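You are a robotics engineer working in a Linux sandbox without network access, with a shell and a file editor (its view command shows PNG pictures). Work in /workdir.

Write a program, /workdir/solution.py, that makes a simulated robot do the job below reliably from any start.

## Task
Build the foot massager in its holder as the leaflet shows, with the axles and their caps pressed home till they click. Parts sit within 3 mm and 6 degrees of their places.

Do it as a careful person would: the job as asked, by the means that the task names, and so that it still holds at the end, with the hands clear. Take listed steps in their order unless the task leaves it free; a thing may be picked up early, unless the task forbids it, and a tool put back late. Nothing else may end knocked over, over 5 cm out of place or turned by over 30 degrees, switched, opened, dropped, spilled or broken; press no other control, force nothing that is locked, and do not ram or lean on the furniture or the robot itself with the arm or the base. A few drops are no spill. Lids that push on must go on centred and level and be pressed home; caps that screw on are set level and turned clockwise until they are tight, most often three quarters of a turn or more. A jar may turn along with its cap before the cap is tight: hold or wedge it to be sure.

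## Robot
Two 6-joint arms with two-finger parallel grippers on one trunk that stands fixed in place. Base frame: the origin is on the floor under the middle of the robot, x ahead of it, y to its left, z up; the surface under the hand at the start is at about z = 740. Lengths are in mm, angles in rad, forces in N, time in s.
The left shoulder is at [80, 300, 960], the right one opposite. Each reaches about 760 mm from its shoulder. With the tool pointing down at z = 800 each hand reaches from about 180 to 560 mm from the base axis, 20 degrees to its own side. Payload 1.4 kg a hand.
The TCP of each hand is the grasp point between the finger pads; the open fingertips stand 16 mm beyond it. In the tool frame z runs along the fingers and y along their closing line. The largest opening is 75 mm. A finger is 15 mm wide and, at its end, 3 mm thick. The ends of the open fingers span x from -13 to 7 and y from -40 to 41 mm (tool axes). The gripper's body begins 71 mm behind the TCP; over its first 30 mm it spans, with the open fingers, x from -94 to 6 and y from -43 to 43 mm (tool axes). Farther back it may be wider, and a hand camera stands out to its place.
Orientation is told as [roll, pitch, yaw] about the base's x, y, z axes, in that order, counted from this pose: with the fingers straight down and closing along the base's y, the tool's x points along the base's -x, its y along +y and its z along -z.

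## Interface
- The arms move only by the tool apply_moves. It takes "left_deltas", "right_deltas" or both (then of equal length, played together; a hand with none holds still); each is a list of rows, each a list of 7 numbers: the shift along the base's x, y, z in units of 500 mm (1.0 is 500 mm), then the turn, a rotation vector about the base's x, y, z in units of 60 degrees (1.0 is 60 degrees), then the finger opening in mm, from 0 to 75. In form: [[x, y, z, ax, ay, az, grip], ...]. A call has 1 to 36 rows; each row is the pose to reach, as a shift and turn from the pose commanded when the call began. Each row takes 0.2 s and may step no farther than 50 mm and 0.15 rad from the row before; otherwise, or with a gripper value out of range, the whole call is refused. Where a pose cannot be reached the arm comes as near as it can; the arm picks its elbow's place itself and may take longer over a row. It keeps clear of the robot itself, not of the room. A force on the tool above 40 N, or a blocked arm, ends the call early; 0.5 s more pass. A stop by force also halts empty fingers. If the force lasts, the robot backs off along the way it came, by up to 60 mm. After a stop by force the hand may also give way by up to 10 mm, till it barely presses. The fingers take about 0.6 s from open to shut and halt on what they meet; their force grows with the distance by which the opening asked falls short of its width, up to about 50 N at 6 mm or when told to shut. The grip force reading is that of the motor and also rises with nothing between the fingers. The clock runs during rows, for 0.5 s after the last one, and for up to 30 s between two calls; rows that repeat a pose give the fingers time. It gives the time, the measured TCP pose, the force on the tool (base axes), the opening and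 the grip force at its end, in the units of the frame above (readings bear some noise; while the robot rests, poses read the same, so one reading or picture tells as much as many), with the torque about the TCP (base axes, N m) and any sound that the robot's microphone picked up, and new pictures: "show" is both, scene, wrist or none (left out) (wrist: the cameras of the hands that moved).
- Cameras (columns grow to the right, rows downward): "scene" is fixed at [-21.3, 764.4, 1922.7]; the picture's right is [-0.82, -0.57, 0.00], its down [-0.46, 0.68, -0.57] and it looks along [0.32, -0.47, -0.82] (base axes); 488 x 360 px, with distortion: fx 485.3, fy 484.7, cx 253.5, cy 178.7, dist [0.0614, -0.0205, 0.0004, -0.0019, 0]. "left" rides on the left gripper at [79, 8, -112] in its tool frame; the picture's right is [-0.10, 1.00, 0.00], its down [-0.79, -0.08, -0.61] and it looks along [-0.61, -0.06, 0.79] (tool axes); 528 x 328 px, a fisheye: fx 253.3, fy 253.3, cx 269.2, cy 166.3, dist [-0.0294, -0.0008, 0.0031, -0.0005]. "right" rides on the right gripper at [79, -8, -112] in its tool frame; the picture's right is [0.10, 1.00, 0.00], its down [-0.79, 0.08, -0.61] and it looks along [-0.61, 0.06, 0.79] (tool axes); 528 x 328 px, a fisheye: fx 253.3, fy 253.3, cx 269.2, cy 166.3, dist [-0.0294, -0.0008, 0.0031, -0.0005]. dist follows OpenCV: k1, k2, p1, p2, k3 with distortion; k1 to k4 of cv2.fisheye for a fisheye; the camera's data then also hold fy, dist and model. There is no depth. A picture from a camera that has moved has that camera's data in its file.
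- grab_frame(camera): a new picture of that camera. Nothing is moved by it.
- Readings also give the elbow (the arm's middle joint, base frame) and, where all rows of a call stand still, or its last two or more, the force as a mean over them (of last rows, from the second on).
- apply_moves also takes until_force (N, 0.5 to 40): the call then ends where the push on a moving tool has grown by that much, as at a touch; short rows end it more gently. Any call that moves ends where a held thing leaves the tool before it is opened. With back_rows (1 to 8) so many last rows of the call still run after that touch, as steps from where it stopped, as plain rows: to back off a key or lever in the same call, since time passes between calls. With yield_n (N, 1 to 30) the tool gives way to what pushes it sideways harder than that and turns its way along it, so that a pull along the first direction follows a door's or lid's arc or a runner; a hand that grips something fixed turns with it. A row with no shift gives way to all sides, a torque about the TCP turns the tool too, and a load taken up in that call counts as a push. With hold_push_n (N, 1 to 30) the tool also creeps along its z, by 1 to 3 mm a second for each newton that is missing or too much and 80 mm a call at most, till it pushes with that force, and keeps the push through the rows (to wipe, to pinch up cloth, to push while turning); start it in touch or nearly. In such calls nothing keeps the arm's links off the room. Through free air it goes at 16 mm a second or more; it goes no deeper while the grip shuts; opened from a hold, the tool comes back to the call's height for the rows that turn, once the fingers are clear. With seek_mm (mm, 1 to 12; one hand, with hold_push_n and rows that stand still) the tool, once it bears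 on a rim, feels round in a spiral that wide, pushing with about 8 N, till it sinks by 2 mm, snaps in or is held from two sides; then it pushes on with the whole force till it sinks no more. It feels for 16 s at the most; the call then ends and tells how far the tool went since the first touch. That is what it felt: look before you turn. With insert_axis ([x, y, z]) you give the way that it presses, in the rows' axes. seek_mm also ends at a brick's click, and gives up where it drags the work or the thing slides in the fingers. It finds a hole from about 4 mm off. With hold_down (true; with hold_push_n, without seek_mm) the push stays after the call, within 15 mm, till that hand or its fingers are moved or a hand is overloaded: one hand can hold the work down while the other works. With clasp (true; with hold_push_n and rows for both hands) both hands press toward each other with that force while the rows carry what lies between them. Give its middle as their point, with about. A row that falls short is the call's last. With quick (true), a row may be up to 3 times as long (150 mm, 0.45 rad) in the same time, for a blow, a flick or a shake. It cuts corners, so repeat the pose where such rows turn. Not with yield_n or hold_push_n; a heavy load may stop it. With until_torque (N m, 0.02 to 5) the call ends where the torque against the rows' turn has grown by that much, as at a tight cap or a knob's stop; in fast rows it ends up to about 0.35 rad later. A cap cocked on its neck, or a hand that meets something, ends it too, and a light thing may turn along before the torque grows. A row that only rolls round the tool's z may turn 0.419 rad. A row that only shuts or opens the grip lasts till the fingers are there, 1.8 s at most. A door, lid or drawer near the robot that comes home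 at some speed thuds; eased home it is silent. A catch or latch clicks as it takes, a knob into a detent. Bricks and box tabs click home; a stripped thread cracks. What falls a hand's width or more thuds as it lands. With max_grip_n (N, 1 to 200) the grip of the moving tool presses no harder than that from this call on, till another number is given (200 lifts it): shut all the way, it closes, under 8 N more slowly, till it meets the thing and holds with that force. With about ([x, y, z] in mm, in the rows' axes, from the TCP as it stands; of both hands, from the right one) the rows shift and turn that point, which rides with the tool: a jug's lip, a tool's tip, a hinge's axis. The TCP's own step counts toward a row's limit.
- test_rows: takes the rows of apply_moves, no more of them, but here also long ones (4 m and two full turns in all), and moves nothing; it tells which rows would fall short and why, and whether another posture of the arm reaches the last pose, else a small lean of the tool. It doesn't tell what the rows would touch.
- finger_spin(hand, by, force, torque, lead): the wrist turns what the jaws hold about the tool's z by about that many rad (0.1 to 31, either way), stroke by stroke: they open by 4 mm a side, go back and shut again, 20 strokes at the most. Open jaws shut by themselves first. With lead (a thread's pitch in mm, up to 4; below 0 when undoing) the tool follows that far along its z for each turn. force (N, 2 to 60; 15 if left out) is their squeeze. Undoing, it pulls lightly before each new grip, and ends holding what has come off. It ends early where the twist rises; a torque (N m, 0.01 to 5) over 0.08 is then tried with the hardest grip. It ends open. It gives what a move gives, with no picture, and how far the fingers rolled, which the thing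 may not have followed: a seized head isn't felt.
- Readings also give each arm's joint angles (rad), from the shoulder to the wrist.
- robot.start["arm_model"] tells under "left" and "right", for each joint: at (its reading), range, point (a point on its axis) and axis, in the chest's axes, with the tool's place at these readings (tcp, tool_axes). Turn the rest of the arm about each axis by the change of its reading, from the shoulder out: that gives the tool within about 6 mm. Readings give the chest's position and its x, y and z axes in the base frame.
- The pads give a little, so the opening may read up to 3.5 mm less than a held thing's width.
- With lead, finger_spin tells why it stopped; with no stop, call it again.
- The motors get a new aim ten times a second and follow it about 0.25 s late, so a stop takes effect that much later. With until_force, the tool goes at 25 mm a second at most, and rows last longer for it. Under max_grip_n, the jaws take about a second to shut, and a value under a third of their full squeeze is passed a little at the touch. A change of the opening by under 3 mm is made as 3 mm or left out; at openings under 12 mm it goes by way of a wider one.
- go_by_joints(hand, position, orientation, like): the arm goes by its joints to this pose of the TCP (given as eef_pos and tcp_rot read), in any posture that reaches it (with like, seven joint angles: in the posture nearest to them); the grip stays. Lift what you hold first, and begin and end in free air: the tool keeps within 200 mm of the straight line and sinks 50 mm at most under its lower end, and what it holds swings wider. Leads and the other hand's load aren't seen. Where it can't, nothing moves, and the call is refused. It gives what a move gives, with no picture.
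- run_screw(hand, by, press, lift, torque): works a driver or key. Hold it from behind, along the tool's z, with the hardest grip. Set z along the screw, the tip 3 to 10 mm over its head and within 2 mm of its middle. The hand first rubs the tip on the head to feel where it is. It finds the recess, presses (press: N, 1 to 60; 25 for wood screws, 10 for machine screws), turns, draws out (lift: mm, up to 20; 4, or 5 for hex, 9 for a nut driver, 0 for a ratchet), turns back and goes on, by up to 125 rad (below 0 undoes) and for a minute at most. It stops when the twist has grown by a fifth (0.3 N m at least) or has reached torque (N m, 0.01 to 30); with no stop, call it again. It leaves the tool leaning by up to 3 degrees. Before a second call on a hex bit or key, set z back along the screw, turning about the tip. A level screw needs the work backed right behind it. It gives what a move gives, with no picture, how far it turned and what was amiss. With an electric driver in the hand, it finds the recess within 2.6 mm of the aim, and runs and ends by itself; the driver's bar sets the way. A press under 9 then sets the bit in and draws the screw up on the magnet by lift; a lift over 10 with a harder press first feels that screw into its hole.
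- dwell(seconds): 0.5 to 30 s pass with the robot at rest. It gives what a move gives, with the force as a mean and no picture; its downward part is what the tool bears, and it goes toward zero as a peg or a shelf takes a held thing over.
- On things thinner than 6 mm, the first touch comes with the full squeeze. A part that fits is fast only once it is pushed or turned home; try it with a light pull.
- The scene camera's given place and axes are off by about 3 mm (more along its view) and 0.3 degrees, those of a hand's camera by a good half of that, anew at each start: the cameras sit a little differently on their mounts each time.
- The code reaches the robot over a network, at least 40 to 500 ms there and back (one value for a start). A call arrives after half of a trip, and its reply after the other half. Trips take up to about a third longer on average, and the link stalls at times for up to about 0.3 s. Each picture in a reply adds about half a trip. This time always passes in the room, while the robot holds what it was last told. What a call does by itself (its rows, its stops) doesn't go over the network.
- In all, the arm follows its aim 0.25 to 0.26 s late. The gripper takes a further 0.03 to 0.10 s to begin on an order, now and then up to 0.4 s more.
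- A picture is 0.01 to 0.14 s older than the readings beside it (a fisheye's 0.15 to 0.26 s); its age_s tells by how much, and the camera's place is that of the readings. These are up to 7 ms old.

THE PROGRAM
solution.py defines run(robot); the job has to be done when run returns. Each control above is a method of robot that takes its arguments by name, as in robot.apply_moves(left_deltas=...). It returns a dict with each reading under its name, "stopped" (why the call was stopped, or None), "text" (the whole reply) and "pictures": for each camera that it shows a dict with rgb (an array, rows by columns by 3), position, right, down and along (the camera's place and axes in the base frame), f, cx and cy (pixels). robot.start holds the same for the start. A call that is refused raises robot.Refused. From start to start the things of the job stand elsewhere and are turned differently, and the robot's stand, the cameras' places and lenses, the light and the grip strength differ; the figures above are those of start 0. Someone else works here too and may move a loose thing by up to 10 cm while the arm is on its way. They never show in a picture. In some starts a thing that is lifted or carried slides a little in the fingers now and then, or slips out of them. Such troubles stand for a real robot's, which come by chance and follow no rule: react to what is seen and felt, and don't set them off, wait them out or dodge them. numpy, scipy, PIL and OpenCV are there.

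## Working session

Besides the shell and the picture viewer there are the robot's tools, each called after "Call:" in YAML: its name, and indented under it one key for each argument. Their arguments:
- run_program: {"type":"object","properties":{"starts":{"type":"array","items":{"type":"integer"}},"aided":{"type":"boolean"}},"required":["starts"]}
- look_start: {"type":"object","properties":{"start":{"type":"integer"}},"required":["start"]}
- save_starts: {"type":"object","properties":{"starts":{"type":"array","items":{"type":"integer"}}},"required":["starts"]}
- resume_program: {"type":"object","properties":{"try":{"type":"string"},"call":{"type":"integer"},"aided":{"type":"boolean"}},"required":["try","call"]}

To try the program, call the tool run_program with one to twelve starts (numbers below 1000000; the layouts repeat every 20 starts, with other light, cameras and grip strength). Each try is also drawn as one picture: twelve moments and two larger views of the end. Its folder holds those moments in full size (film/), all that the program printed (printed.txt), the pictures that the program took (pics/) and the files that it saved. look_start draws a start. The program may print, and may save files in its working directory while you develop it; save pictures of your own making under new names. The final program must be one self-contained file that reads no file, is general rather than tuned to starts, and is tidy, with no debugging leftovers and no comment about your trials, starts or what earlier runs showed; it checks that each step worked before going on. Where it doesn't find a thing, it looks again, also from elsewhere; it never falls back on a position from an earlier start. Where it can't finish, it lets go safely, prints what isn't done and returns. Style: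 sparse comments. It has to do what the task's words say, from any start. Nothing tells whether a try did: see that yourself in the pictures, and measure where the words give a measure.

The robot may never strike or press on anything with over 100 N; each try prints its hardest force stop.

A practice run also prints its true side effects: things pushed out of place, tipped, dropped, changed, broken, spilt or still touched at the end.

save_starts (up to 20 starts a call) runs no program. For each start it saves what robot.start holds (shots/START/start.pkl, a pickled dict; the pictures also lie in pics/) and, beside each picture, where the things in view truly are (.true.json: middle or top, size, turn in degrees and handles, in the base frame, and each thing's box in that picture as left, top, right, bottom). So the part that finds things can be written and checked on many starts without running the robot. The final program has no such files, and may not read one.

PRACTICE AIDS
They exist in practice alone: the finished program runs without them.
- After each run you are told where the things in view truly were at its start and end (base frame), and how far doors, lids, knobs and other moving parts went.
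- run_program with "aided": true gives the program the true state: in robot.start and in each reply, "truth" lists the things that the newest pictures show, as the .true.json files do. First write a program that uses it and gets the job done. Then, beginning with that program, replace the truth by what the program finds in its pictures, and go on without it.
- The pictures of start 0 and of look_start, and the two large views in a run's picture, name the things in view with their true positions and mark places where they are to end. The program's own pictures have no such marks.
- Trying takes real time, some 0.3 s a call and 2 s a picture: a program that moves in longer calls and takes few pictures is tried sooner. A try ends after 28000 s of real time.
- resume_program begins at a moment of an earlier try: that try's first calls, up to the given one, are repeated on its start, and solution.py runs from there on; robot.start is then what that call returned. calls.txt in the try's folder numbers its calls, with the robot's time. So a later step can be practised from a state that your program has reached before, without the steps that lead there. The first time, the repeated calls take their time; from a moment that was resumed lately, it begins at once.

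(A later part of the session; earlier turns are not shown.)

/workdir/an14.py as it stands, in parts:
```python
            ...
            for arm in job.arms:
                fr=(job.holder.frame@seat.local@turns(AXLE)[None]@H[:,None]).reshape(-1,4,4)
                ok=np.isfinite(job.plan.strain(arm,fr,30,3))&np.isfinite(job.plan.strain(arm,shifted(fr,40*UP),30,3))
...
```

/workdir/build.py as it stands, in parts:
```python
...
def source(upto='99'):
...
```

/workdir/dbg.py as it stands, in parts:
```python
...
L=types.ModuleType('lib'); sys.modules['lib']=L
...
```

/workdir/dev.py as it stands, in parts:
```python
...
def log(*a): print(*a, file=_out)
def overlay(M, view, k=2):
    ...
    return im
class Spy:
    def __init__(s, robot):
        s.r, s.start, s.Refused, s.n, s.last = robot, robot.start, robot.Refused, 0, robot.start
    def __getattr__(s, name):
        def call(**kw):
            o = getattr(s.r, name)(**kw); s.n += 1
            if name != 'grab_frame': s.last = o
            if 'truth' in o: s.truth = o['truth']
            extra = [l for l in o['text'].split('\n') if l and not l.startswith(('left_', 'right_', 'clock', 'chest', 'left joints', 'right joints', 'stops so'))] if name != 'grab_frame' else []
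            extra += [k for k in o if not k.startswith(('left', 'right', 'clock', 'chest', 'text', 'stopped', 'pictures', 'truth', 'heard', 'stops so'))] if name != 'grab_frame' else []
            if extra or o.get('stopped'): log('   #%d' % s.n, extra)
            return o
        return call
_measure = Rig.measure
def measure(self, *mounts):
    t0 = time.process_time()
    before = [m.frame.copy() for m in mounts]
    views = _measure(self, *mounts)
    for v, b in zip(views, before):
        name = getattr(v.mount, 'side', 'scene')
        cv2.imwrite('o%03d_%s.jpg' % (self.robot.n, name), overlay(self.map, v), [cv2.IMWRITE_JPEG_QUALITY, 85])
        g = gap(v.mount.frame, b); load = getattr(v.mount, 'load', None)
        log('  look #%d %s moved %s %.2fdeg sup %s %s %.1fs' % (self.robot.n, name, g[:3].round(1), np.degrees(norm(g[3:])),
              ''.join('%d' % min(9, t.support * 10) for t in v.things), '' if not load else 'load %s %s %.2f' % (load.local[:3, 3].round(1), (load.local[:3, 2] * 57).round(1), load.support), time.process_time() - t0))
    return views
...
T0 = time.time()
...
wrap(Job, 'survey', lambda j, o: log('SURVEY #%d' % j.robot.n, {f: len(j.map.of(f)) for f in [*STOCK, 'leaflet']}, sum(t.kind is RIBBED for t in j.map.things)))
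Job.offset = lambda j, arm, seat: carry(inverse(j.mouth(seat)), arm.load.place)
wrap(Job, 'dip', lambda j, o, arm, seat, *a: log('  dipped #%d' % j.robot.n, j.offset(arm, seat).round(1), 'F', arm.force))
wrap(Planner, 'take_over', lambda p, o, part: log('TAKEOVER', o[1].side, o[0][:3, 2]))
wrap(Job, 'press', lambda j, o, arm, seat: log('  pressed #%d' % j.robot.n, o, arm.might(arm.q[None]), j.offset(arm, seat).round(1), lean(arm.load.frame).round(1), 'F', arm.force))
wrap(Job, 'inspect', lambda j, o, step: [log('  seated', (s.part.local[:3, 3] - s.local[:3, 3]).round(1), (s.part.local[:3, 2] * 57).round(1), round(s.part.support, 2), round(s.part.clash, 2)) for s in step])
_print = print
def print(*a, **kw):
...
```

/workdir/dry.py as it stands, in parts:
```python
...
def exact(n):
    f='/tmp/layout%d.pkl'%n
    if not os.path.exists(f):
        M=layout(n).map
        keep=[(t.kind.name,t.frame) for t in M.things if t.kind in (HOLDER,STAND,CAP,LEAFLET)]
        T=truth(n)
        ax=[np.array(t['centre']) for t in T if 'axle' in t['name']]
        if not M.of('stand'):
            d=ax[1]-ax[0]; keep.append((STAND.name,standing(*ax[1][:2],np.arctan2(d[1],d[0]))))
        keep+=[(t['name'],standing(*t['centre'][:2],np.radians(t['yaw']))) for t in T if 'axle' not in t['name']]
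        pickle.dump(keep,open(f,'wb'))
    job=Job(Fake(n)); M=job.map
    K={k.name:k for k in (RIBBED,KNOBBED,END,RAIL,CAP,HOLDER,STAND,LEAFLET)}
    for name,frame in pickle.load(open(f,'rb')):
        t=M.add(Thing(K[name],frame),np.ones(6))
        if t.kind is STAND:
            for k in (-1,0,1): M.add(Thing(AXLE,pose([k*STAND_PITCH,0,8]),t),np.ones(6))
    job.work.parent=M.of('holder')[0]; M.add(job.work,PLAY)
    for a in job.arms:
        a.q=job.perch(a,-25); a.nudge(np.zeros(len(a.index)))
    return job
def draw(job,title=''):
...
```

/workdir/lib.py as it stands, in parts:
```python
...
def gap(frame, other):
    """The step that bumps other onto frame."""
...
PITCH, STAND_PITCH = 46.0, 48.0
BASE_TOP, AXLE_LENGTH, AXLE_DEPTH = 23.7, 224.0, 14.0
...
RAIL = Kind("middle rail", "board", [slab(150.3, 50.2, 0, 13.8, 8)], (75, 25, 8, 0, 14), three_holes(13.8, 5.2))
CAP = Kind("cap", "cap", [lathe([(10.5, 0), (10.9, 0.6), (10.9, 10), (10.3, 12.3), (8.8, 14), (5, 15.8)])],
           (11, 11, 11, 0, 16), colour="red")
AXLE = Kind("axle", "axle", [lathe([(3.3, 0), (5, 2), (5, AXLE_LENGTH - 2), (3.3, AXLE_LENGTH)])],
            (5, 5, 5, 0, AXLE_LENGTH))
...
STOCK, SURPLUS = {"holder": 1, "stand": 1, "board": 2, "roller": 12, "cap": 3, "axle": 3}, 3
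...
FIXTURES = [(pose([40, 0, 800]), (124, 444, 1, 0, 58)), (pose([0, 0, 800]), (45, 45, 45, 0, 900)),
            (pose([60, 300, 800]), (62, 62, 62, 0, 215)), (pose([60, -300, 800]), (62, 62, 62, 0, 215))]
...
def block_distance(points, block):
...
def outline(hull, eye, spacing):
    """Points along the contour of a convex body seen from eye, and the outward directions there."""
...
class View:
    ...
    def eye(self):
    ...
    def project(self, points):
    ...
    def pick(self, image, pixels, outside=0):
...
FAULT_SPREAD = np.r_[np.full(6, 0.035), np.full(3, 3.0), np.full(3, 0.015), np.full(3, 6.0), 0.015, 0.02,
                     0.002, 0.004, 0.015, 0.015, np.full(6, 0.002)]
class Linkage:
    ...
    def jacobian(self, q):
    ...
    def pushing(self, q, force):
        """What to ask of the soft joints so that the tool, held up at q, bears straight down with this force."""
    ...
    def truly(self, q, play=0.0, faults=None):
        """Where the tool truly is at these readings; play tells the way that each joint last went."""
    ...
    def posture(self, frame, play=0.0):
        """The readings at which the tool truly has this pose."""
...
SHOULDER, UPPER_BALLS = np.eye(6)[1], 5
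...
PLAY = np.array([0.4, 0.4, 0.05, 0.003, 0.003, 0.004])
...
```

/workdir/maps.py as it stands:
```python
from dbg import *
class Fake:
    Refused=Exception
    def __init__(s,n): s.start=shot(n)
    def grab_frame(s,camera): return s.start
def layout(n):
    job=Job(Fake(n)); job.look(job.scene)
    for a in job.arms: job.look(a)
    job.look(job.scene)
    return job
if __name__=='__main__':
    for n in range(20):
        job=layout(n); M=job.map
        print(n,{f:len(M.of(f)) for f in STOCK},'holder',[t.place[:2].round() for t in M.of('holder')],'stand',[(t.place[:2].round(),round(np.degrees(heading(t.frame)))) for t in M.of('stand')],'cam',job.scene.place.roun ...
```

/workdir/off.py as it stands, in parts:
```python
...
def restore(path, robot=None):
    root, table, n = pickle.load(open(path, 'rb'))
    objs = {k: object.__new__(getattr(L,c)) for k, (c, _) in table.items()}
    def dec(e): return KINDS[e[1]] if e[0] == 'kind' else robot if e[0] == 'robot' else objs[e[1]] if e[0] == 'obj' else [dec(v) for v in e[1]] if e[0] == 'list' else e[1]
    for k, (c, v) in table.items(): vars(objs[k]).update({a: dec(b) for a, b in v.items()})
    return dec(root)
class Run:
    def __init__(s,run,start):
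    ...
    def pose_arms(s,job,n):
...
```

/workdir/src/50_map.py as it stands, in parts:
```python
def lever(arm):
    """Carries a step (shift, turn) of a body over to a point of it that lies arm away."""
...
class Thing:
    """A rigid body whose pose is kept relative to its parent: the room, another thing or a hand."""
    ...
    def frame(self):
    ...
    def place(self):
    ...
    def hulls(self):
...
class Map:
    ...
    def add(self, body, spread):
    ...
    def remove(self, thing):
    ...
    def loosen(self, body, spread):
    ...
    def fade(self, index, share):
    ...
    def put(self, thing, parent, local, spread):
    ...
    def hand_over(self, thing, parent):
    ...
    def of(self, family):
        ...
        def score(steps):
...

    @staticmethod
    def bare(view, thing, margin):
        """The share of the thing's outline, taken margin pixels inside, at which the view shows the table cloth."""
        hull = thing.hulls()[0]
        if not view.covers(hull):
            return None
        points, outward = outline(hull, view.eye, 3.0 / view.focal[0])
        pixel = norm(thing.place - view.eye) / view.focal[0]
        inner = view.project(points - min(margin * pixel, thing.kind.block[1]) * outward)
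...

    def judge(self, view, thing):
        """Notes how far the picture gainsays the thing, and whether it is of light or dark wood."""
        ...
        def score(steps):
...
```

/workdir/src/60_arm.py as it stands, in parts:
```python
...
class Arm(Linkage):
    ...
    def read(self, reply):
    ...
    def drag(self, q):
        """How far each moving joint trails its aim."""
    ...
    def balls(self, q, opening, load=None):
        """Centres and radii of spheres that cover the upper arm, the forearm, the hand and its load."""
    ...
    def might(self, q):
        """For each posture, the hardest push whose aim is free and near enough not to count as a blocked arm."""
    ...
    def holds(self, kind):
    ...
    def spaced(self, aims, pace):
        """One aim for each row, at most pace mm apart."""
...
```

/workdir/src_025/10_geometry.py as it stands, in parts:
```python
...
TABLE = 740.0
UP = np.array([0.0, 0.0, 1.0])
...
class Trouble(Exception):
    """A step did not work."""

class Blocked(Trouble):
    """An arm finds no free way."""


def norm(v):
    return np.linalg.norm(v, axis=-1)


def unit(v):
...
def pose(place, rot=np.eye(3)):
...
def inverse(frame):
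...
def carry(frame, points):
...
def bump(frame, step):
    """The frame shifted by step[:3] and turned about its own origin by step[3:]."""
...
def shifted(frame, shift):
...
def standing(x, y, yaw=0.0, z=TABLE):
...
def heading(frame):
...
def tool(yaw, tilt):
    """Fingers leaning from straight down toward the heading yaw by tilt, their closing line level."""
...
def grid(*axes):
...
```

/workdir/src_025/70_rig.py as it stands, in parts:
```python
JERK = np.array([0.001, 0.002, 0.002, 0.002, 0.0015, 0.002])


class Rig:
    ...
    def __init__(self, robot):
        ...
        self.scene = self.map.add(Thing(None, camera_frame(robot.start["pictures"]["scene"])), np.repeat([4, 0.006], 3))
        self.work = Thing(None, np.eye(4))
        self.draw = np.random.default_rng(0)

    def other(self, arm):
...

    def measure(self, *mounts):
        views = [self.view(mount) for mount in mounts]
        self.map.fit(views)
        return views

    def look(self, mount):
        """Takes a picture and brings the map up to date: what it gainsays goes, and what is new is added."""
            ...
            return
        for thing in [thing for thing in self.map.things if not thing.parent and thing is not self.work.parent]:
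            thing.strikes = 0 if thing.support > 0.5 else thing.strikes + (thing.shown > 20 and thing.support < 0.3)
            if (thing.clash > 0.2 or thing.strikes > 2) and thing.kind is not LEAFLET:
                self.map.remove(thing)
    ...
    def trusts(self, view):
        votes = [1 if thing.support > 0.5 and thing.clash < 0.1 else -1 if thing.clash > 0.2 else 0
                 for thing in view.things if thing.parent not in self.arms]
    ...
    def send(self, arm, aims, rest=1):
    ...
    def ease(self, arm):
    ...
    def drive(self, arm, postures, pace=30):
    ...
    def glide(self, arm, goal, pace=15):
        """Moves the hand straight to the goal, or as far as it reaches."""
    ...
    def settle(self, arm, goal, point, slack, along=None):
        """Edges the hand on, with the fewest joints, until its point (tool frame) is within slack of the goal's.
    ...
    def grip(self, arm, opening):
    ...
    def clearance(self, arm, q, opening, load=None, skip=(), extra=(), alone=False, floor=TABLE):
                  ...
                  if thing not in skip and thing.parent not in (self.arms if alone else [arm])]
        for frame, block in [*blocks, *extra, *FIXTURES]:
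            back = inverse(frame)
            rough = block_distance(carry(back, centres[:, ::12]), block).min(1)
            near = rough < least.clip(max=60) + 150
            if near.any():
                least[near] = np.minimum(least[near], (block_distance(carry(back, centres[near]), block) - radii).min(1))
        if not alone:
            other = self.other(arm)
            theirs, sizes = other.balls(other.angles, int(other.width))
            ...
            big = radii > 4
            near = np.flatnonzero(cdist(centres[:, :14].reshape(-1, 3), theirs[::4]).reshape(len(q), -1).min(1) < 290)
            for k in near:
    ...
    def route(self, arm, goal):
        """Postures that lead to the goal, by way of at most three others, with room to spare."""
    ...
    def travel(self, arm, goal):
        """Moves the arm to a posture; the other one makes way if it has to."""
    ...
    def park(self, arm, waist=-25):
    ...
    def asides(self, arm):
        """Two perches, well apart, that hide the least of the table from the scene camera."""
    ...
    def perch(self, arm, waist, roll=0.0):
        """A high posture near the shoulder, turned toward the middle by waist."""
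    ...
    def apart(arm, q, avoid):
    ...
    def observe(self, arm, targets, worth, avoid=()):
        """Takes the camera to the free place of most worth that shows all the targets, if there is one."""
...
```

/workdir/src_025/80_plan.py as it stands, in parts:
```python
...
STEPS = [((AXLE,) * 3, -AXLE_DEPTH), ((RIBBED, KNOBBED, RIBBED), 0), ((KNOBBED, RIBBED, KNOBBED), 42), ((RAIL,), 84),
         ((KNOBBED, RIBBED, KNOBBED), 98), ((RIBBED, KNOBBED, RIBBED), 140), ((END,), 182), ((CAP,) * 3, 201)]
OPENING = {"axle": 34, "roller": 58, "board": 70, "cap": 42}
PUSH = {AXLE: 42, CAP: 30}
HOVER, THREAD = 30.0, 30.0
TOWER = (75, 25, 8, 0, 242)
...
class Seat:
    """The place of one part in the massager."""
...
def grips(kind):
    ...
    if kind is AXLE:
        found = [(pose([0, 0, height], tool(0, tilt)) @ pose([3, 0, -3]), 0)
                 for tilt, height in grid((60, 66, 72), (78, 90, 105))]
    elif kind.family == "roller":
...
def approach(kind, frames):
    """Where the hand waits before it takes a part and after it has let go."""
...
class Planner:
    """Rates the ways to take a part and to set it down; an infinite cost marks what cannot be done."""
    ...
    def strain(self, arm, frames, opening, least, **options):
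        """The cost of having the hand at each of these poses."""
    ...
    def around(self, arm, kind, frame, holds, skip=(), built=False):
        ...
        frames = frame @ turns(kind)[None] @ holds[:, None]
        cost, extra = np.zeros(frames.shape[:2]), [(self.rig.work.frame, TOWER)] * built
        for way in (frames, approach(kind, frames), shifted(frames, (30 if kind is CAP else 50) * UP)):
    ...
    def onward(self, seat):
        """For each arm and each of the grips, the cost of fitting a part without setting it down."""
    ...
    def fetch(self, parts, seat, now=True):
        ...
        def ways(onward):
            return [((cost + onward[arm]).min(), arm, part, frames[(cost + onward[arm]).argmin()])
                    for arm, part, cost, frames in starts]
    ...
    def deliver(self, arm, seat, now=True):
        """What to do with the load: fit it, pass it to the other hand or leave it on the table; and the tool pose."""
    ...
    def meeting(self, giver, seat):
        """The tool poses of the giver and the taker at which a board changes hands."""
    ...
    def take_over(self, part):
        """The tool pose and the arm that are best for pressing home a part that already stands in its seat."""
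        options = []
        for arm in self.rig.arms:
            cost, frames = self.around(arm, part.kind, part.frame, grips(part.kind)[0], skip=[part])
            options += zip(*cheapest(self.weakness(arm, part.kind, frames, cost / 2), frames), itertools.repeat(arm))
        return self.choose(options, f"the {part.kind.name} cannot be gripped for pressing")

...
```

```bash
cd /workdir && python3 - <<'EOF'
import re
def sub(f, a, b, n=1):
    s=open(f).read(); assert s.count(a)>=1, (f,a); assert n==0 or s.count(a)==n, (f,a,s.count(a)); open(f,'w').write(s.replace(a,b))
R='src/70_rig.py'
sub(R,'''JERK = np.array([0.001, 0.002, 0.002, 0.002, 0.0015, 0.002])
''','''JERK = np.array([0.001, 0.002, 0.002, 0.002, 0.0015, 0.002])
ASTRAY = np.r_[0.1 * FAULT_SPREAD, np.repeat([3, 0.012], 3)]
''')
sub(R,'''        self.work = Thing(None, np.eye(4))
        self.draw = np.random.default_rng(0)
''','''        self.holder, self.draw = None, np.random.default_rng(0)
''')
sub(R,'''    def measure(self, *mounts):
        views = [self.view(mount) for mount in mounts]
        self.map.fit(views)
''','''    def measure(self, *mounts, astray=()):
        views = [self.view(mount) for mount in mounts]
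        self.map.fit(views, astray=[*((arm, ASTRAY) for arm in self.arms if arm in mounts), *astray])
''')
sub(R,'thing is not self.work.parent]','thing is not self.holder]')
sub(R,'if (thing.clash > 0.2 or thing.strikes > 2)','if (thing.gainsaid or thing.strikes > 2)')
sub(R,'-1 if thing.clash > 0.2 else 0','-1 if thing.gainsaid else 0')
sub(R,'''        for frame, block in [*blocks, *extra, *FIXTURES]:
            back = inverse(frame)
            rough = block_distance(carry(back, centres[:, ::12]), block).min(1)
            near = rough < least.clip(max=60) + 150
            if near.any():
                least[near] = np.minimum(least[near], (block_distance(carry(back, centres[near]), block) - radii).min(1))
''','''        for frame, block in [*blocks, *extra, *FIXTURES]:
            back = inverse(frame)
            rough = block_distance(carry(back, centres[:, UPPER_BALLS::12]), block).min(1)
            near = rough < least.clip(max=60) + 150
            if near.any():
                room = block_distance(carry(back, centres[near, UPPER_BALLS:]), block) - radii[UPPER_BALLS:]
                least[near] = np.minimum(least[near], room.min(1))
''')
sub(R,'cdist(centres[:, :14].reshape(-1, 3), theirs[::4])','cdist(centres[:, :UPPER_BALLS + 14].reshape(-1, 3), theirs[::4])')
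P='src/80_plan.py'
sub(P,'self.rig.work.frame','self.rig.holder.frame',0)
sub(P,'HOVER, THREAD = 30.0, 30.0','HOVER, THREAD = 30.0, 18.0')
sub(P,'''        found = [(pose([0, 0, height], tool(0, tilt)) @ pose([3, 0, -3]), 0)
                 for tilt, height in grid((60, 66, 72), (78, 90, 105))]''','''        found = [(pose([0, 0, height], tool(0, tilt)) @ pose([3, 0, -3]), 3 * (height > 110))
                 for tilt, height in grid((60, 66, 72), (78, 90, 105, 150, 190))]''')
sub(P,'''            return [((cost + onward[arm]).min(), arm, part, frames[(cost + onward[arm]).argmin()])''',
'''            return [((cost + onward[arm]).min() + part.tries, arm, part, frames[(cost + onward[arm]).argmin()])''')
sub(P,'''        """The tool pose and the arm that are best for pressing home a part that already stands in its seat."""
        options = []
        for arm in self.rig.arms:
''','''        """The tool pose and the free arm that are best for gripping a part that is already in the massager."""
        options = []
        for arm in (arm for arm in self.rig.arms if not arm.load):
''')
sub(P,'cannot be gripped for pressing','cannot be gripped again')
sub('src/10_geometry.py','''class Blocked(Trouble):
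    """An arm finds no free way."""
''','''class Blocked(Trouble):
    """An arm finds no free way."""


class Missing(Trouble):
    """A part is not where it should be."""
''')
EOF
cat > src/90_job.py <<'EOF'
# Slacks and spreads: three shifts in mm and three turns in rad.
ROUGH = np.array([2.5, 2.5, 2.5, 0.04, 0.04, 0.04])
FINE = np.array([0.8, 0.8, 3.0, 0.02, 0.02, 0.15])
PLUMB = np.array([1.3, 1.3, 2.0, 0.04, 0.04, 0.15])
BOARD = np.array([1, 1, 1, 1, 1, 0.1])
SEATED = np.array([0.6, 0.6, 1.2, 0.006, 0.006, 0.005])
SLIDE = np.array([1.5, 0.2, 1.5, 0.01, 0.04, 0.01])
SLIP = np.array([6.0, 0.5, 6.0, 0.01, 0.12, 0.01])
PATIENCE = 40


class Job(Rig):
    def __init__(self, robot):
        super().__init__(robot)
        self.plan, self.failures = Planner(self), 0
        self.steps = [[Seat(kind, k - len(kinds) // 2, height) for k, kind in enumerate(kinds)]
                      for kinds, height in STEPS]
        self.seats = [seat for step in self.steps for seat in step]

    @property
    def clicked(self):
        return "snap" in self.sounds or "click" in self.sounds

    def survey(self):
        for arm in self.arms:
            self.drive(arm, np.linspace(arm.angles, self.perch(arm, np.degrees(arm.angles[0])), 10))
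        self.overview(0)
        for arm in self.arms:
            for waist, roll in ((30, 0), (25, 70), (-15, -70), (-30, 0)):
                self.drive(arm, np.linspace(arm.angles, self.perch(arm, waist, roll), 10), 40)
                self.look(arm)
        self.overview(1)
        self.scour(lambda: all(len(self.map.of(family)) >= count for family, count in STOCK.items()))
        if not self.map.of("holder"):
            raise Trouble("the holder is not to be seen")
        self.holder = self.map.of("holder")[0]

    def overview(self, which):
        for arm in self.arms:
            self.park(arm, self.asides(arm)[which])
        self.look(self.scene)

    def scour(self, found):
        """Looks over the table, from above and then patch by patch, until found() holds."""
        for which in (0, 1):
            if not found():
                self.overview(which)
        for y, x in grid((-110, 110, -330, 330, -550, 550), (280, 540)):
            if found():
                return
            target, arm = np.array([x, y, TABLE]), self.arms[int(y < 0)]

            def worth(eyes):
                return 3 * unit(eyes - target)[:, 2] - np.abs(norm(eyes - target) - 330) / 100

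            self.park(self.other(arm))
            if self.observe(arm, target[None], worth):
                self.look(arm)

    def loose(self, kind=None):
        """The free parts of a kind, or else all that lie on the table."""
        return [part for part in self.map.things if part.parent in (None, *self.map.of("stand"))
                and (part.kind is kind if kind else part.kind.family in ("roller", "board", "cap"))]

    def make_way(self, arm, postures):
        other = self.other(arm)
        if not self.apart(other, other.angles, [arm.balls(q, 75) for q in postures]):
            self.park(other)

    def go(self, arm, frame, *later):
        postures = arm.posture(np.array([frame, *later]))
        self.make_way(arm, postures)
        self.travel(arm, postures[0])

    def sight(self, arm, part, kind):
        self.map.loosen(part, [1, 1, 0, 0, 0, 0.02])
        self.look(arm)
        if part not in self.map.things or part.gainsaid or part.kind is not kind:
            raise Missing(f"the {kind.name} is not where it was")

    def take(self, arm, part, goal):
        kind, local, giver = part.kind, inverse(part.frame) @ goal, self.other(arm)
        arm.grip = OPENING[kind.family]
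        part.tries += 1
        if part is giver.load:
            self.drive(arm, self.route(arm, arm.posture(approach(kind, goal))))
        else:
            self.go(arm, approach(kind, goal), goal)
        self.sight(arm, part, kind)
        if np.isinf(self.plan.strain(arm, (part.frame @ local)[None], arm.grip, 0, skip=[part])[0]):
            raise Trouble(f"something is in the way of the {kind.name}")
        self.glide(arm, part.frame @ local)
        self.sight(arm, part, kind)
        self.settle(arm, part.frame @ local, np.zeros(3), ROUGH)
        self.grip(arm, 0)
        if not arm.holds(kind):
            self.grip(arm, OPENING[kind.family])
            self.glide(arm, approach(kind, arm.frame))
            raise Missing(f"the {kind.name} is not between the fingers")
        self.map.hand_over(part, arm)
        arm.load, part.tries = part, 0
        self.map.loosen(part, np.r_[0.7, 2, 0.7, np.array([0.03, 0.02, 0.03]) * (kind is not CAP)])
        if part is giver.load:
            giver.load = None
            self.let_go(giver, kind)
        self.measure(arm)

    def fetch(self, parts, seat, now=True):
        arm, part, goal = self.plan.fetch(parts, seat, now)
        stand = part.parent
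        self.take(arm, part, goal)
        self.lift(arm, 52)
        if stand in self.map.things:
            self.map.loosen(stand, [4, 4, 0, 0, 0, 0.05])
        return arm

    def supply(self, seat):
        """Gets a part for the seat into a hand."""
        self.look(self.scene)
        self.scour(lambda: self.loose(seat.kind))
        if len(self.loose(seat.kind)) == 1:
            obstacle = self.plan.obstacle(self.loose(seat.kind)[0], self.loose())
            if obstacle:
                self.set_aside(obstacle)
        return self.fetch(self.loose(seat.kind), seat)

    def seat_for(self, part):
        return [seat for seat in self.seats if seat.kind is part.kind][-1]

    def set_aside(self, part):
        self.put_down(self.fetch([part], self.seat_for(part), now=False))

    def put_down(self, arm):
        self.leave(arm, self.plan.deliver(arm, self.seat_for(arm.load), now=False)[1])

    def hand_on(self, arm, seat):
        give, take = self.plan.meeting(arm, seat)
        local = inverse(give @ arm.load.local) @ take
        self.go(arm, give)
        self.ease(arm)
        self.check(arm, [arm])
        self.take(self.other(arm), arm.load, arm.load.frame @ local)

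    def lift(self, arm, height):
        lifted = shifted(arm.frame, height * UP)
        for _ in range(3):
            if lifted[2, 3] - arm.frame[2, 3] > 6:
                self.glide(arm, lifted, 10)

    def check(self, arm, eyes):
        """Finds the load anew in the fingers, where it may have slid."""
        part = arm.load
        if arm.holds(part.kind):
            which = np.repeat([1, part.kind is not CAP], 3)
            self.map.loosen(part, SLIDE * which)
            self.measure(*eyes, astray=[(part, SLIP * which)])
        if not arm.holds(part.kind):
            raise Trouble(f"the {part.kind.name} has slipped out")

    def let_go(self, arm, kind):
        self.grip(arm, 2 * kind.block[1] + 16)
        self.glide(arm, approach(kind, arm.frame))

    def leave(self, arm, goal):
        part = arm.load
        spot = goal @ part.local
        self.go(arm, shifted(goal, 45 * UP), goal)
        self.check(arm, [arm])
        self.glide(arm, shifted(spot, 6 * UP) @ inverse(part.local))
        self.settle(arm, shifted(spot, -1 * UP) @ inverse(part.local), np.zeros(3), ROUGH)
        self.map.put(part, None, standing(*part.place[:2], heading(part.frame)), [3, 3, 0.15, 0.002, 0.002, 0.05])
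        arm.load = None
        self.let_go(arm, part.kind)
        self.look(arm)

    def framework(self):
        """The seats of the axles and boards that stand in the holder."""
        return [seat for seat in self.seats if seat.part and seat.part.parent is self.holder]

    def sway(self):
        """Allows for the axles to lean: they do so at a touch and stay so, and each board ties them closer."""
        seats, modes = self.framework(), np.zeros((len(self.map.doubt), 3))
        for seat in seats:
            rise = seat.height + AXLE_DEPTH
            modes[seat.part.index, :2] = lever(rise * UP)[:, 3:5]
            if seat.kind is AXLE:
                modes[seat.part.index[3], 2] = seat.slot
                self.map.loosen(seat.part, np.array([0, 0, 0, 0.012, 0.012, 0]) / 4 ** max(len(seats) - 3, 0))
            else:
                modes[seat.part.index[4:], 1:] = np.diag([0, -rise / PITCH])
        self.map.doubt += 0.008 ** 2 * modes @ modes.T

    def enter(self, seat):
        """Enters the part in the map at its seat; rollers and caps go with their axle."""
        if seat.kind.family in ("roller", "cap"):
            axle = self.steps[0][seat.slot + 1]
            self.map.put(seat.part, axle.part, inverse(axle.local) @ seat.local, SEATED)
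        else:
            self.map.put(seat.part, self.holder, seat.local, SEATED)

    def release(self, arm, seat):
        arm.load = None
        self.enter(seat)
        self.let_go(arm, seat.kind)

    def offset(self, seat):
        """How far the top of a fitted part is off its place, in the holder's axes."""
        return carry(inverse(self.holder.frame @ seat.local) @ seat.part.frame, seat.kind.height * UP) - seat.kind.height * UP

    def mouth(self, seat, plumb=False):
        """Where the underside of the part first meets what it fits on or in; with plumb, were all upright."""
        local = seat.local @ pose(seat.entry * UP)
        if seat.kind is CAP and not plumb:
            board = self.steps[-2][0]
            local[:2, 3] = carry(board.part.local @ inverse(board.local), local[:3, 3])[:2]
        elif seat.kind is not AXLE and not plumb:
            offsets = np.array([self.offset(axle) for axle in self.steps[0]])
            if seat.kind.family == "board":
                local = bump(local, np.r_[offsets.mean(0), 0, 0, (offsets[2, 1] - offsets[0, 1]) / 2 / PITCH])
            else:
                local = shifted(local, offsets[seat.slot + 1])
        return self.holder.frame @ local

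    def aligned(self, arm, seat, rise, plumb=False):
        """The tool pose that holds the load on the axis of its seat, this far above the mouth."""
        mouth = self.mouth(seat, plumb)
        yaw = heading(inverse(mouth) @ arm.load.frame)
        if seat.kind.family == "board":
            yaw = np.pi * round(yaw / np.pi)
        return mouth @ standing(0, 0, yaw, rise) @ inverse(arm.load.local)

    def depth(self, arm, seat):
        return -carry(inverse(self.mouth(seat)), arm.load.place)[2]

    def watch(self, arm, target, postures):
        """Brings the other camera to where it sees the target from the side."""
        other = self.other(arm)
        sight = unit((target - (arm.truly(postures[0]) @ arm.camera)[:3, 3]) * [1, 1, 0])

        def worth(eyes):
            way = unit(target - eyes)
            return -np.abs(norm(target - eyes) - 190) / 100 - 2 * np.abs(way @ sight) - 2 * np.abs(way[:, 2] + 0.4)

        avoid = [arm.balls(q, 50) for q in postures]
        if not other.load and self.observe(other, target + grid((0,), (0,), (-30, 40)), worth, avoid):
            return [arm, other]
        self.make_way(arm, postures)
        return [arm]

    def swing(self, arm, seat, rise):
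        """The posture from which the shoulder alone, which keeps to its arc, lowers the load into the mouth."""
        q = arm.posture(self.aligned(arm, seat, 0))
        rate = lever(arm.load.place - arm.frame[:3, 3]) @ arm.jacobian(q) @ SHOULDER
        return q + SHOULDER * rise / rate[2], rate

    def line_up(self, arm, seat, eyes, scatter):
        """Holds the load just over the mouth."""
        self.sway()
        self.check(arm, eyes)
        self.drive(arm, np.linspace(arm.angles, self.swing(arm, seat, 11)[0], 8)[1:], 8)
        self.ease(arm)
        aside = np.r_[self.draw.normal(size=2), 0] * scatter
        slack = FINE * BOARD ** (seat.kind.family == "board")
        for _ in range(4):
            self.measure(*eyes)
            q, rate = self.swing(arm, seat, 7)
            if self.settle(arm, shifted(arm.truly(q), aside), arm.load.local[:3, 3], slack, rate) < 3:
                break

    def dip(self, arm, seat, depth):
        """Lowers the load by the shoulder alone, to this depth or until something holds it up."""
        start, first, rate = arm.q, self.depth(arm, seat), self.swing(arm, seat, 0)[1][2]
        aim, reached = start + SHOULDER * arm.drag(start), first
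        for goal in np.minimum([max(first + 3, 5), depth, depth, depth, depth], depth):
            give = (start - arm.q)[1] * rate - (reached - first)
            if reached > depth - 1 or give > (3.5 if reached < 4 else 7):
                break
            aim = aim + SHOULDER * (reached - goal) / rate
            self.send(arm, arm.spaced(np.array([arm.aim, aim]), 4))
            reached = self.depth(arm, seat)
            if arm.force[2] > 4.5:
                break

    def true_up(self, arm, seat):
        """Draws the axles upright by the load that sits on them."""
        local = arm.load.local
        point = carry(local, inverse(local)[2, 3] * UP)
        slack = PLUMB * BOARD ** (seat.kind.family == "board")
        with contextlib.suppress(Trouble):
            if self.settle(arm, self.aligned(arm, seat, -self.depth(arm, seat), plumb=True), point, slack):
                tied = seat.kind.family == "board" or len(self.framework()) > 3
                for other in self.framework():
                    if tied or other.slot == seat.slot:
                        self.enter(other)
                self.sway()

    def press(self, arm, seat):
        """Pushes the load straight down, harder and harder, till it clicks."""
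        start, most = arm.q.copy(), min(arm.might(arm.q[None])[0], PUSH[seat.kind])
        with contextlib.suppress(Trouble):
            for force in np.linspace(8, most, int((most - 8) / 3.5) + 2):
                if self.clicked or arm.force[2] > 33 or force > 20 and self.depth(arm, seat) < 7:
                    break
                self.send(arm, arm.spaced(np.array([arm.aim, arm.pushing(start, force)]), 10), rest=2)
        with contextlib.suppress(Trouble):
            self.send(arm, arm.spaced(np.array([arm.aim, (arm.q + start) / 2]), 15))
        return self.clicked

    def thread(self, arm, seat, eyes):
        """Rollers and boards slide home by themselves once they are well on the axles."""
        self.dip(arm, seat, max(THREAD, self.depth(arm, seat) + 10))
        if self.depth(arm, seat) > 7:
            seat.part, seat.done = arm.load, True
            self.true_up(arm, seat)

    def plant(self, arm, seat, eyes):
        """An axle that has gone in but has not clicked stays in: pulling it would lift the base board."""
        if not seat.done:
            self.dip(arm, seat, 4.5)
            seat.done = self.press(arm, seat)
        else:
            self.true_up(arm, seat)
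        if seat.done or self.depth(arm, seat) > 6:
            seat.part = arm.load

    def cap(self, arm, seat, eyes):
        """A cap is pressed with the axles upright, and they are left so."""
        if not seat.part:
            self.dip(arm, seat, 5.5)
            self.measure(*eyes)
            if self.depth(arm, seat) < 3.5:
                return
        seat.part = arm.load
        with contextlib.suppress(Trouble):
            if not seat.done:
                self.true_up(arm, seat)
                self.dip(arm, seat, 8)
                self.press(arm, seat)
                self.sway()
                self.check(arm, eyes)
            if seat.done or self.clicked or self.depth(arm, seat) > 5:
                self.true_up(arm, seat)
            else:
                seat.part = None
        seat.done |= self.clicked

    def attach(self, arm, seat, eyes):
        {AXLE: self.plant, CAP: self.cap}.get(seat.kind, self.thread)(arm, seat, eyes)

    def fit(self, arm, seat, goal):
        postures = arm.posture(shifted(goal, (seat.entry + np.array([HOVER, -min(THREAD, seat.entry)]))[:, None] * UP))
        postures = np.vstack([postures, arm.pushing(postures[1], PUSH.get(seat.kind, 0) * np.array([[0.5], [1]]))])
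        self.make_way(arm, postures[:1])
        self.travel(arm, postures[0])
        eyes = self.watch(arm, self.mouth(seat)[:3, 3], postures)
        for attempt in range(4):
            self.line_up(arm, seat, eyes, attempt * 0.4)
            self.sounds = ""
            self.attach(arm, seat, eyes)
            if seat.part:
                return self.release(arm, seat)
            self.glide(arm, self.aligned(arm, seat, 12), 8)
        raise Trouble(f"{seat} does not go on")

    def redo(self, seat):
        """Grips a part that is already in the massager, to set it right."""
        part = seat.part
        goal, arm = self.plan.take_over(part)
        postures = arm.pushing(arm.posture(goal), PUSH.get(seat.kind, 0) * np.array([[0], [0.5], [1]]))
        self.make_way(arm, postures)
        self.sway()
        try:
            self.take(arm, part, goal)
        except Missing:
            if part.tries > 1 and not seat.done:
                self.map.remove(part)
                seat.part = None
            raise
        try:
            self.attach(arm, seat, self.watch(arm, part.place, postures))
        finally:
            if seat.part:
                self.release(arm, seat)

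    def crooked(self, seats, limit):
        """The seat, if any, whose part leans off its place by more than the limit."""
        worst = max(seats, key=lambda seat: norm(self.offset(seat)[:2]))
        return worst if norm(self.offset(worst)[:2]) > limit else None

    def recover(self):
        for arm in self.arms:
            if arm.load and not arm.holds(arm.load.kind):
                self.map.remove(arm.load)
                arm.load = None
            with contextlib.suppress(Trouble):
                if not arm.load and arm.grip == 0:
                    self.grip(arm, min(arm.width + 16, 75))
                if arm.frame[2, 3] < TABLE + 290:
                    self.lift(arm, 40)

    def advance(self, seat):
        """Takes the next step toward filling the seat."""
        if seat.part:
            return self.redo(seat)
        arm = next((arm for arm in self.arms if arm.load), None) or self.supply(seat)
        if arm.load.kind is not seat.kind:
            return self.put_down(arm)
        action, goal = self.plan.deliver(arm, seat)
        if action == "fit":
            self.fit(arm, seat, goal)
        elif action == "pass":
            self.hand_on(arm, seat)
        else:
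            self.leave(arm, goal)

    def attempt(self, step, *arguments):
        try:
            step(*arguments)
            return True
        except Trouble as trouble:
            self.failures += 1
            if self.failures > PATIENCE:
                raise
            print(f"Trying again: {trouble}.")
            self.recover()
            return False

    def straighten(self, seats, limit):
        for _ in seats:
            if self.crooked(seats, limit):
                self.attempt(self.redo, self.crooked(seats, limit))

    def mount(self, seat):
        self.plan.whim = 0.0
        for _ in range(12):
            if not seat.done and not self.attempt(self.advance, seat):
                self.plan.whim += 0.7
                if seat.kind is RAIL and any(arm.load for arm in self.arms):
                    self.straighten(self.steps[0], 1.5)
        if not seat.done:
            raise Trouble(f"{seat} could not be fitted")

    def clear_up(self):
        """Moves the parts that the massager would cut off."""
        for _ in range(6):
            arm = next((arm for arm in self.arms if arm.load), None)
            part = arm or next(filter(self.plan.stranded, self.loose()), None)
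            if not part:
                return
            self.attempt(self.put_down if arm else self.set_aside, part)

    def inspect(self, step):
        """Looks at the parts of a step from the front, for any that has stuck on the way down."""
        middle = carry(self.holder.frame, (BASE_TOP + max(step[0].height, 0) + step[0].kind.height / 2) * UP)
        front = self.holder.frame[:3, 1] * -np.sign(self.holder.frame[0, 1])
        targets = middle + grid((0,), (-65, 65), (-20, 30))

        def worth(eyes):
            way = unit(eyes - middle)
            return -np.abs(norm(eyes - middle) - 220) / 100 + 3 * way @ front - 2 * np.abs(way[:, 2] - 0.3)

        arm = self.arms[int(middle[1] < 0)]
        self.park(self.other(arm))
        if self.observe(arm, targets, worth):
            self.sway()
            view, = self.measure(arm)
            for seat in step:
                if seat.kind not in PUSH and seat.part.support < 0.25 and self.map.vacant(view, seat.part):
                    self.map.fit([view], astray=[(seat.part, np.array([1, 1, seat.entry / 2, 0.01, 0.03, 0.01]))])
                    seat.done = self.offset(seat)[2] < 4

    def build(self):
        if not self.holder:
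            self.survey()
            self.clear_up()
        for step in self.steps:
            for _ in range(3):
                if not all(seat.done for seat in step):
                    for seat in step[::-1]:
                        self.mount(seat)
                    self.attempt(self.inspect, step)
        for _ in range(2):
            if self.crooked(self.steps[-1], 2.0):
                self.attempt(self.redo, self.crooked(self.steps[-1], 2.0))
                self.attempt(self.inspect, self.steps[-1])

    def withdraw(self):
        """Sets down what a hand still holds and takes both hands out of the way."""
        for arm in self.arms:
            for _ in range(2):
                with contextlib.suppress(Trouble):
                    self.recover() if arm.load and not arm.holds(arm.load.kind) else None
                    if arm.load:
                        self.put_down(arm)
        for arm in self.arms * 2:
            with contextlib.suppress(Trouble):
                self.park(arm)


def run(robot):
    job = Job(robot)
    try:
        job.build()
    except Trouble as trouble:
        print(f"Giving up: {trouble}.")
    job.withdraw()
    undone = [str(seat) for seat in job.seats if not seat.done]
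    print("Not fitted: " + "; ".join(undone) + "." if undone else "The massager is built.")
EOF
python3 - <<'EOF'
def sub(f, a, b, n=1):
    s=open(f).read(); assert s.count(a)>=1, (f,a); assert n==0 or s.count(a)==n, (f,a,s.count(a)); open(f,'w').write(s.replace(a,b))
sub('/workdir/src/50_map.py','''    def judge(self, view, thing):''','''    @staticmethod
    def vacant(view, thing):
        """Whether the view shows cloth or paper in much of the place of the thing."""
        hull = thing.hulls()[0]
        inner = view.project(hull.mean(0) + 0.75 * (outline(hull, view.eye, 0.01)[0] - hull.mean(0)))
        return view.pick(view.blue | view.white & ~view.wood, inner).mean() > 0.4

    def judge(self, view, thing):''')
EOF
python3 -c "import build; exec(build.source())" && echo ok
```

```text
ok
```

```bash
cd /workdir && python3 - <<'EOF'
def sub(f, a, b, n=1):
    s=open(f).read(); assert s.count(a)>=1, (f,a); assert n==0 or s.count(a)==n, (f,a,s.count(a)); open(f,'w').write(s.replace(a,b))
D='dev.py'
sub(D,'''        def call(**kw):
''','''        def call(**kw):
            if s.n > CAP_CALLS or time.time() - T0 > CAP_WALL: raise RuntimeError('ABORT')
''')
sub(D,'class Spy:','CAP_CALLS, CAP_WALL = 1100, 4200\nclass Spy:')
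sub(D,'def measure(self, *mounts):','def measure(self, *mounts, **kw):')
sub(D,'views = _measure(self, *mounts)','views = _measure(self, *mounts, **kw)')
sub(D,"Job.offset = lambda j, arm, seat: carry(inverse(j.mouth(seat)), arm.load.place)","Job.off = lambda j, arm, seat: carry(inverse(j.mouth(seat)), arm.load.place).round(1)\nJob.offp = lambda j, arm, seat: carry(inverse(j.mouth(seat, True)), arm.load.place)[:2].round(1)")
sub(D,"j.offset(arm, seat).round(1), 'F', arm.force))\nwrap(Planner","j.off(arm, seat), j.offp(arm, seat), 'F', arm.force))\nwrap(Job, 'true_up', lambda j, o, arm, seat: j.robot.n > j.n0 and log('  trued #%d' % j.robot.n, j.robot.n - j.n0, j.offp(arm, seat), 'F', arm.force), before=lambda j, *a: setattr(j, 'n0', j.robot.n))\nwrap(Planner")
sub(D,"j.offset(arm, seat).round(1), lean","j.off(arm, seat), j.offp(arm, seat), lean")
sub(D,"[log('  seated', (s.part.local[:3, 3] - s.local[:3, 3]).round(1), (s.part.local[:3, 2] * 57).round(1), round(s.part.support, 2), round(s.part.clash, 2)) for s in step])",
 "log('  seated', *[str(j.offset(s).round(1)) + '%.1f' % s.part.support for s in step], '' if step[0].kind is AXLE else 'tips ' + ' '.join(str(j.offset(s)[:2].round(1)) for s in j.steps[0])))\nwrap(Job, 'redo', before=lambda j, seat: log('REDO #%d' % j.robot.n, seat, j.offset(seat).round(1)))\nwrap(Map, 'register', lambda M, o, views, body, spread: o and log('  registered', getattr(body, 'side', 'thing'), o[1][:3].round(1), np.degrees(o[1][3:]).round(1)))")
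sub('dry.py',"job.work.parent=M.of('holder')[0]; M.add(job.work,PLAY)","job.holder=M.of('holder')[0]")
sub('dry.py','job.work','job.holder',0)
sub('off.py',"    return dec(root)\n","""    job=dec(root)
    if hasattr(job,'work'):
        job.holder=job.work.parent; job.failures=0; job.seats=[s for st in job.steps for s in st]
        for t in job.map.things:
            t.tries=0
            if t.parent is job.work: t.parent=job.holder
    return job
""")
EOF
cat > exp4.py <<'EOF'
def run(robot):
    import traceback
    job = restore(STATE, Spy(robot)) if 'STATE' in globals() else Job(Spy(robot))
    try:
        try: job.build(); print('DONE')
        except Trouble as e: log(traceback.format_exc()); print('FAILED', e)
        job.withdraw()
    except Exception as e:
        log(traceback.format_exc()); print('FAILED', e)
    log('END wall %.0f cpu %.0f' % (time.time() - T0, time.process_time()))
EOF
python3 lg.py 25 26 235 262 lsq | cut -c1-200; python3 lg.py 25 26 410 424 lsq | cut -c1-200;  (time python3 dry.py 0 6) 2>&1 | tail -6
```

```text
 pressed #235 True [42] [ 0. 1.1 -13.6] 0.6 F [0.2 0.7 0. ]
 look #241 right moved [ 0.4 -0.9 0.3] 0.32deg sup 08949999990989084 0.2s
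 seated [ 0. -0. 0.] [-0.2 -0.1 57. ] 0.95 0.0
 seated [-0.1 0.1 0.4] [-0. -0.3 57. ] 0.94 0.0
 seated [-0. 0.1 0.3] [-0.1 -0.1 57. ] 0.95 0.0
 look #242 scene moved [ 0.3 -0.1 0.3] 0.03deg sup 29929649099808898999994 0.3s
PLAN #242 the ribbed roller at 0 mm over hole 3 right [ 449. -618. 740.] [ 0.77 -0.03 -0.64]
 look #244 right moved [-0.8 0.1 -0.2] 0.22deg sup 94590000709070992 0.2s
 look #246 right moved [ 1. -0.5 0.9] 0.15deg sup 60590000208000700 0.2s
 settle #250 4 4 calls [-1.8 -0.3 2.3 -0.1 -0.5 -0.1] -> [ 1.2 0.5 1.2 -0.6 -0.4 -0.2]
 look #252 right moved [ 0.7 -0.6 0.7] 0.15deg sup 70490000208000800 load [17.4 -0.6 21. ] [-43.6 0.3 -36.7] 0.85 0.2s
 look #258 right moved [ 0.1 -0.7 -0.5] 0.30deg sup 09699798010294 load [19.7 -0.8 22.5] [-43.2 -0.1 -37.2] 0.21 0.4s
 look #258 left moved [-0.1 1.3 -0.2] 0.25deg sup 096997090801294 0.4s
 look #260 right moved [ 0.1 -0.1 0.1] 0.03deg sup 09699898010294 load [20.4 -1. 24.4] [-48.8 1.2 -29.4] 0.20 0.4s
 look #260 left moved [-0.2 0. 0.3] 0.03deg sup 096998090801294 0.4s
 settle #411 2 2 calls [ 1.6 0.3 -1.1 0.7 0. -0. ] -> [-0.3 0.5 -0. -0.1 0.7 -0.7]
 dipped #412 [ -0.4 -0.6 -15.4] F [-0.8 0.6 1.2]
 look #416 scene moved [-0. 0. 0.1] 0.00deg sup 79920000790888808990093 0.4s
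PLAN #416 the ribbed roller at 0 mm over hole 1 right [618. -22. 740.] [ 0.75 0.13 -0.64]
 look #419 right moved [-0.7 0.3 4.5] 0.31deg sup 063330 0.2s
SAY Trying again: the ribbed roller is not where it was.
 look #421 scene moved [0. 0. 0.2] 0.01deg sup 78929790790898808999094 0.4s
PLAN #421 the ribbed roller at 0 mm over hole 1 right [617. -21. 740.] [ 0.75 0.13 -0.64]
 look #423 right moved [ 0.7 -0.3 3.3] 0.32deg sup 003430 0.1s
SAY Trying again: the ribbed roller is not where it was.
0  S[502. 104.]l[380. -75.] l l l | l l l | l l r | r | l l r | l l l | l | l1 l1 r1 | 26s
6  r r r | r r r | r r r | r>l | r r r | r r r | r>l | r1 r1 r1 | 18s

real	0m44.283s
user	0m43.859s
sys	0m0.604s
```

```bash
cd /workdir && cat > t9.py <<'EOF'
from off import *
import sys
R=Run(25,26); ims=[]
_s=L.search
def spy(score,cov,first=3000):
    t0=time.process_time(); st,w=_s(score,cov,first); print('    search 0:%.2f best:%.2f'%(score(np.zeros((1,len(st))))[0],w),st[:3].round(1),np.degrees(st[3:]).round(1),'%.2fs'%(time.process_time()-t0)); return st,w
L.search=spy
for n in (419,423,775):
    job=R.job(n); R.pose_arms(job,n); v=R.view(job,n); b=v.mount.frame.copy()
    job.map.fit([v],astray=[(v.mount,ASTRAY)])
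    print(n,gap(v.mount.frame,b)[:3].round(1),[(t.kind.name[:3],round(t.support,1),round(t.clash,1)) for t in v.things])
    ims.append(overlay(job.map,v,1))
# slid roller
job=R.job(258); R.pose_arms(job,258); arm=job.arms[1]
part=min(job.map.of('roller'),key=lambda t:norm(t.place[:2]-[449,-618]))
z=unit(np.array([-43.6,0.3,-36.7])); part.parent,part.local=arm,pose([17.4,-0.6,21.],np.c_[np.cross([0,1,0],z),[0,1,0],z]); arm.load=part; arm.width=36
job.map.fade(part.index,0); job.map.loosen(part,SLIDE)
vs=[R.view(job,257),R.view(job,258)]
job.map.fit(vs,astray=[(a,ASTRAY) for a in job.arms]+[(part,SLIP)])
print(part.local[:3,3],part.local[:3,2]*57,part.support)
ims+= [overlay(job.map,v,1) for v in vs]
ims.append(0*ims[0])
cv2.imwrite('/tmp/a.png',np.vstack([np.hstack(ims[:3]),np.hstack(ims[3:])]))
EOF
python3 t9.py
```

```text
    search 0:0.09 best:1.48 [-2.8 -1.  -6. ] [-0.4  1.1  0.4] 0.05s
419 [-2.5 -1.1 -6.3] [('mid', np.float64(0.4), 0.0), ('rib', np.float64(0.1), np.float64(0.1)), ('kno', np.float64(0.7), 0.0), ('rib', np.float64(0.9), 0.0), ('rib', np.float64(0.8), 0.0), ('lea', np.float64(0.0), 0.0)]
    search 0:0.14 best:1.52 [-1.4 -0.8 -6.5] [-0.4  1.1  0.4] 0.08s
423 [-1.4 -1.2 -6.9] [('mid', np.float64(0.4), 0.0), ('rib', 0.0, 0.0), ('kno', np.float64(0.7), 0.0), ('rib', np.float64(0.9), 0.0), ('rib', np.float64(0.8), 0.0), ('lea', np.float64(0.0), 0.0)]
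    search 0:-0.18 best:1.76 [-0.1 -4.1 -6.5] [-0.   0.1  0. ] 0.03s
775 [ 4.  -1.2 -9. ] [('rib', np.float64(0.6), 0.0), ('lea', np.float64(0.0), 0.0)]
    search 0:0.69 best:0.85 [2.5 3.8 2. ] [0.1 0.4 0.1] 0.06s
    search 0:1.04 best:1.08 [-1.9  2.8  2.2] [-0.2  0.1  0.3] 0.07s
    search 0:0.08 best:1.88 [ 6.8  0.1 15.4] [ 0.2 -8.3  0. ] 0.02s
[29.16 -1.09 30.45] [-39.86   0.56 -40.74] 0.6296296296296297
```

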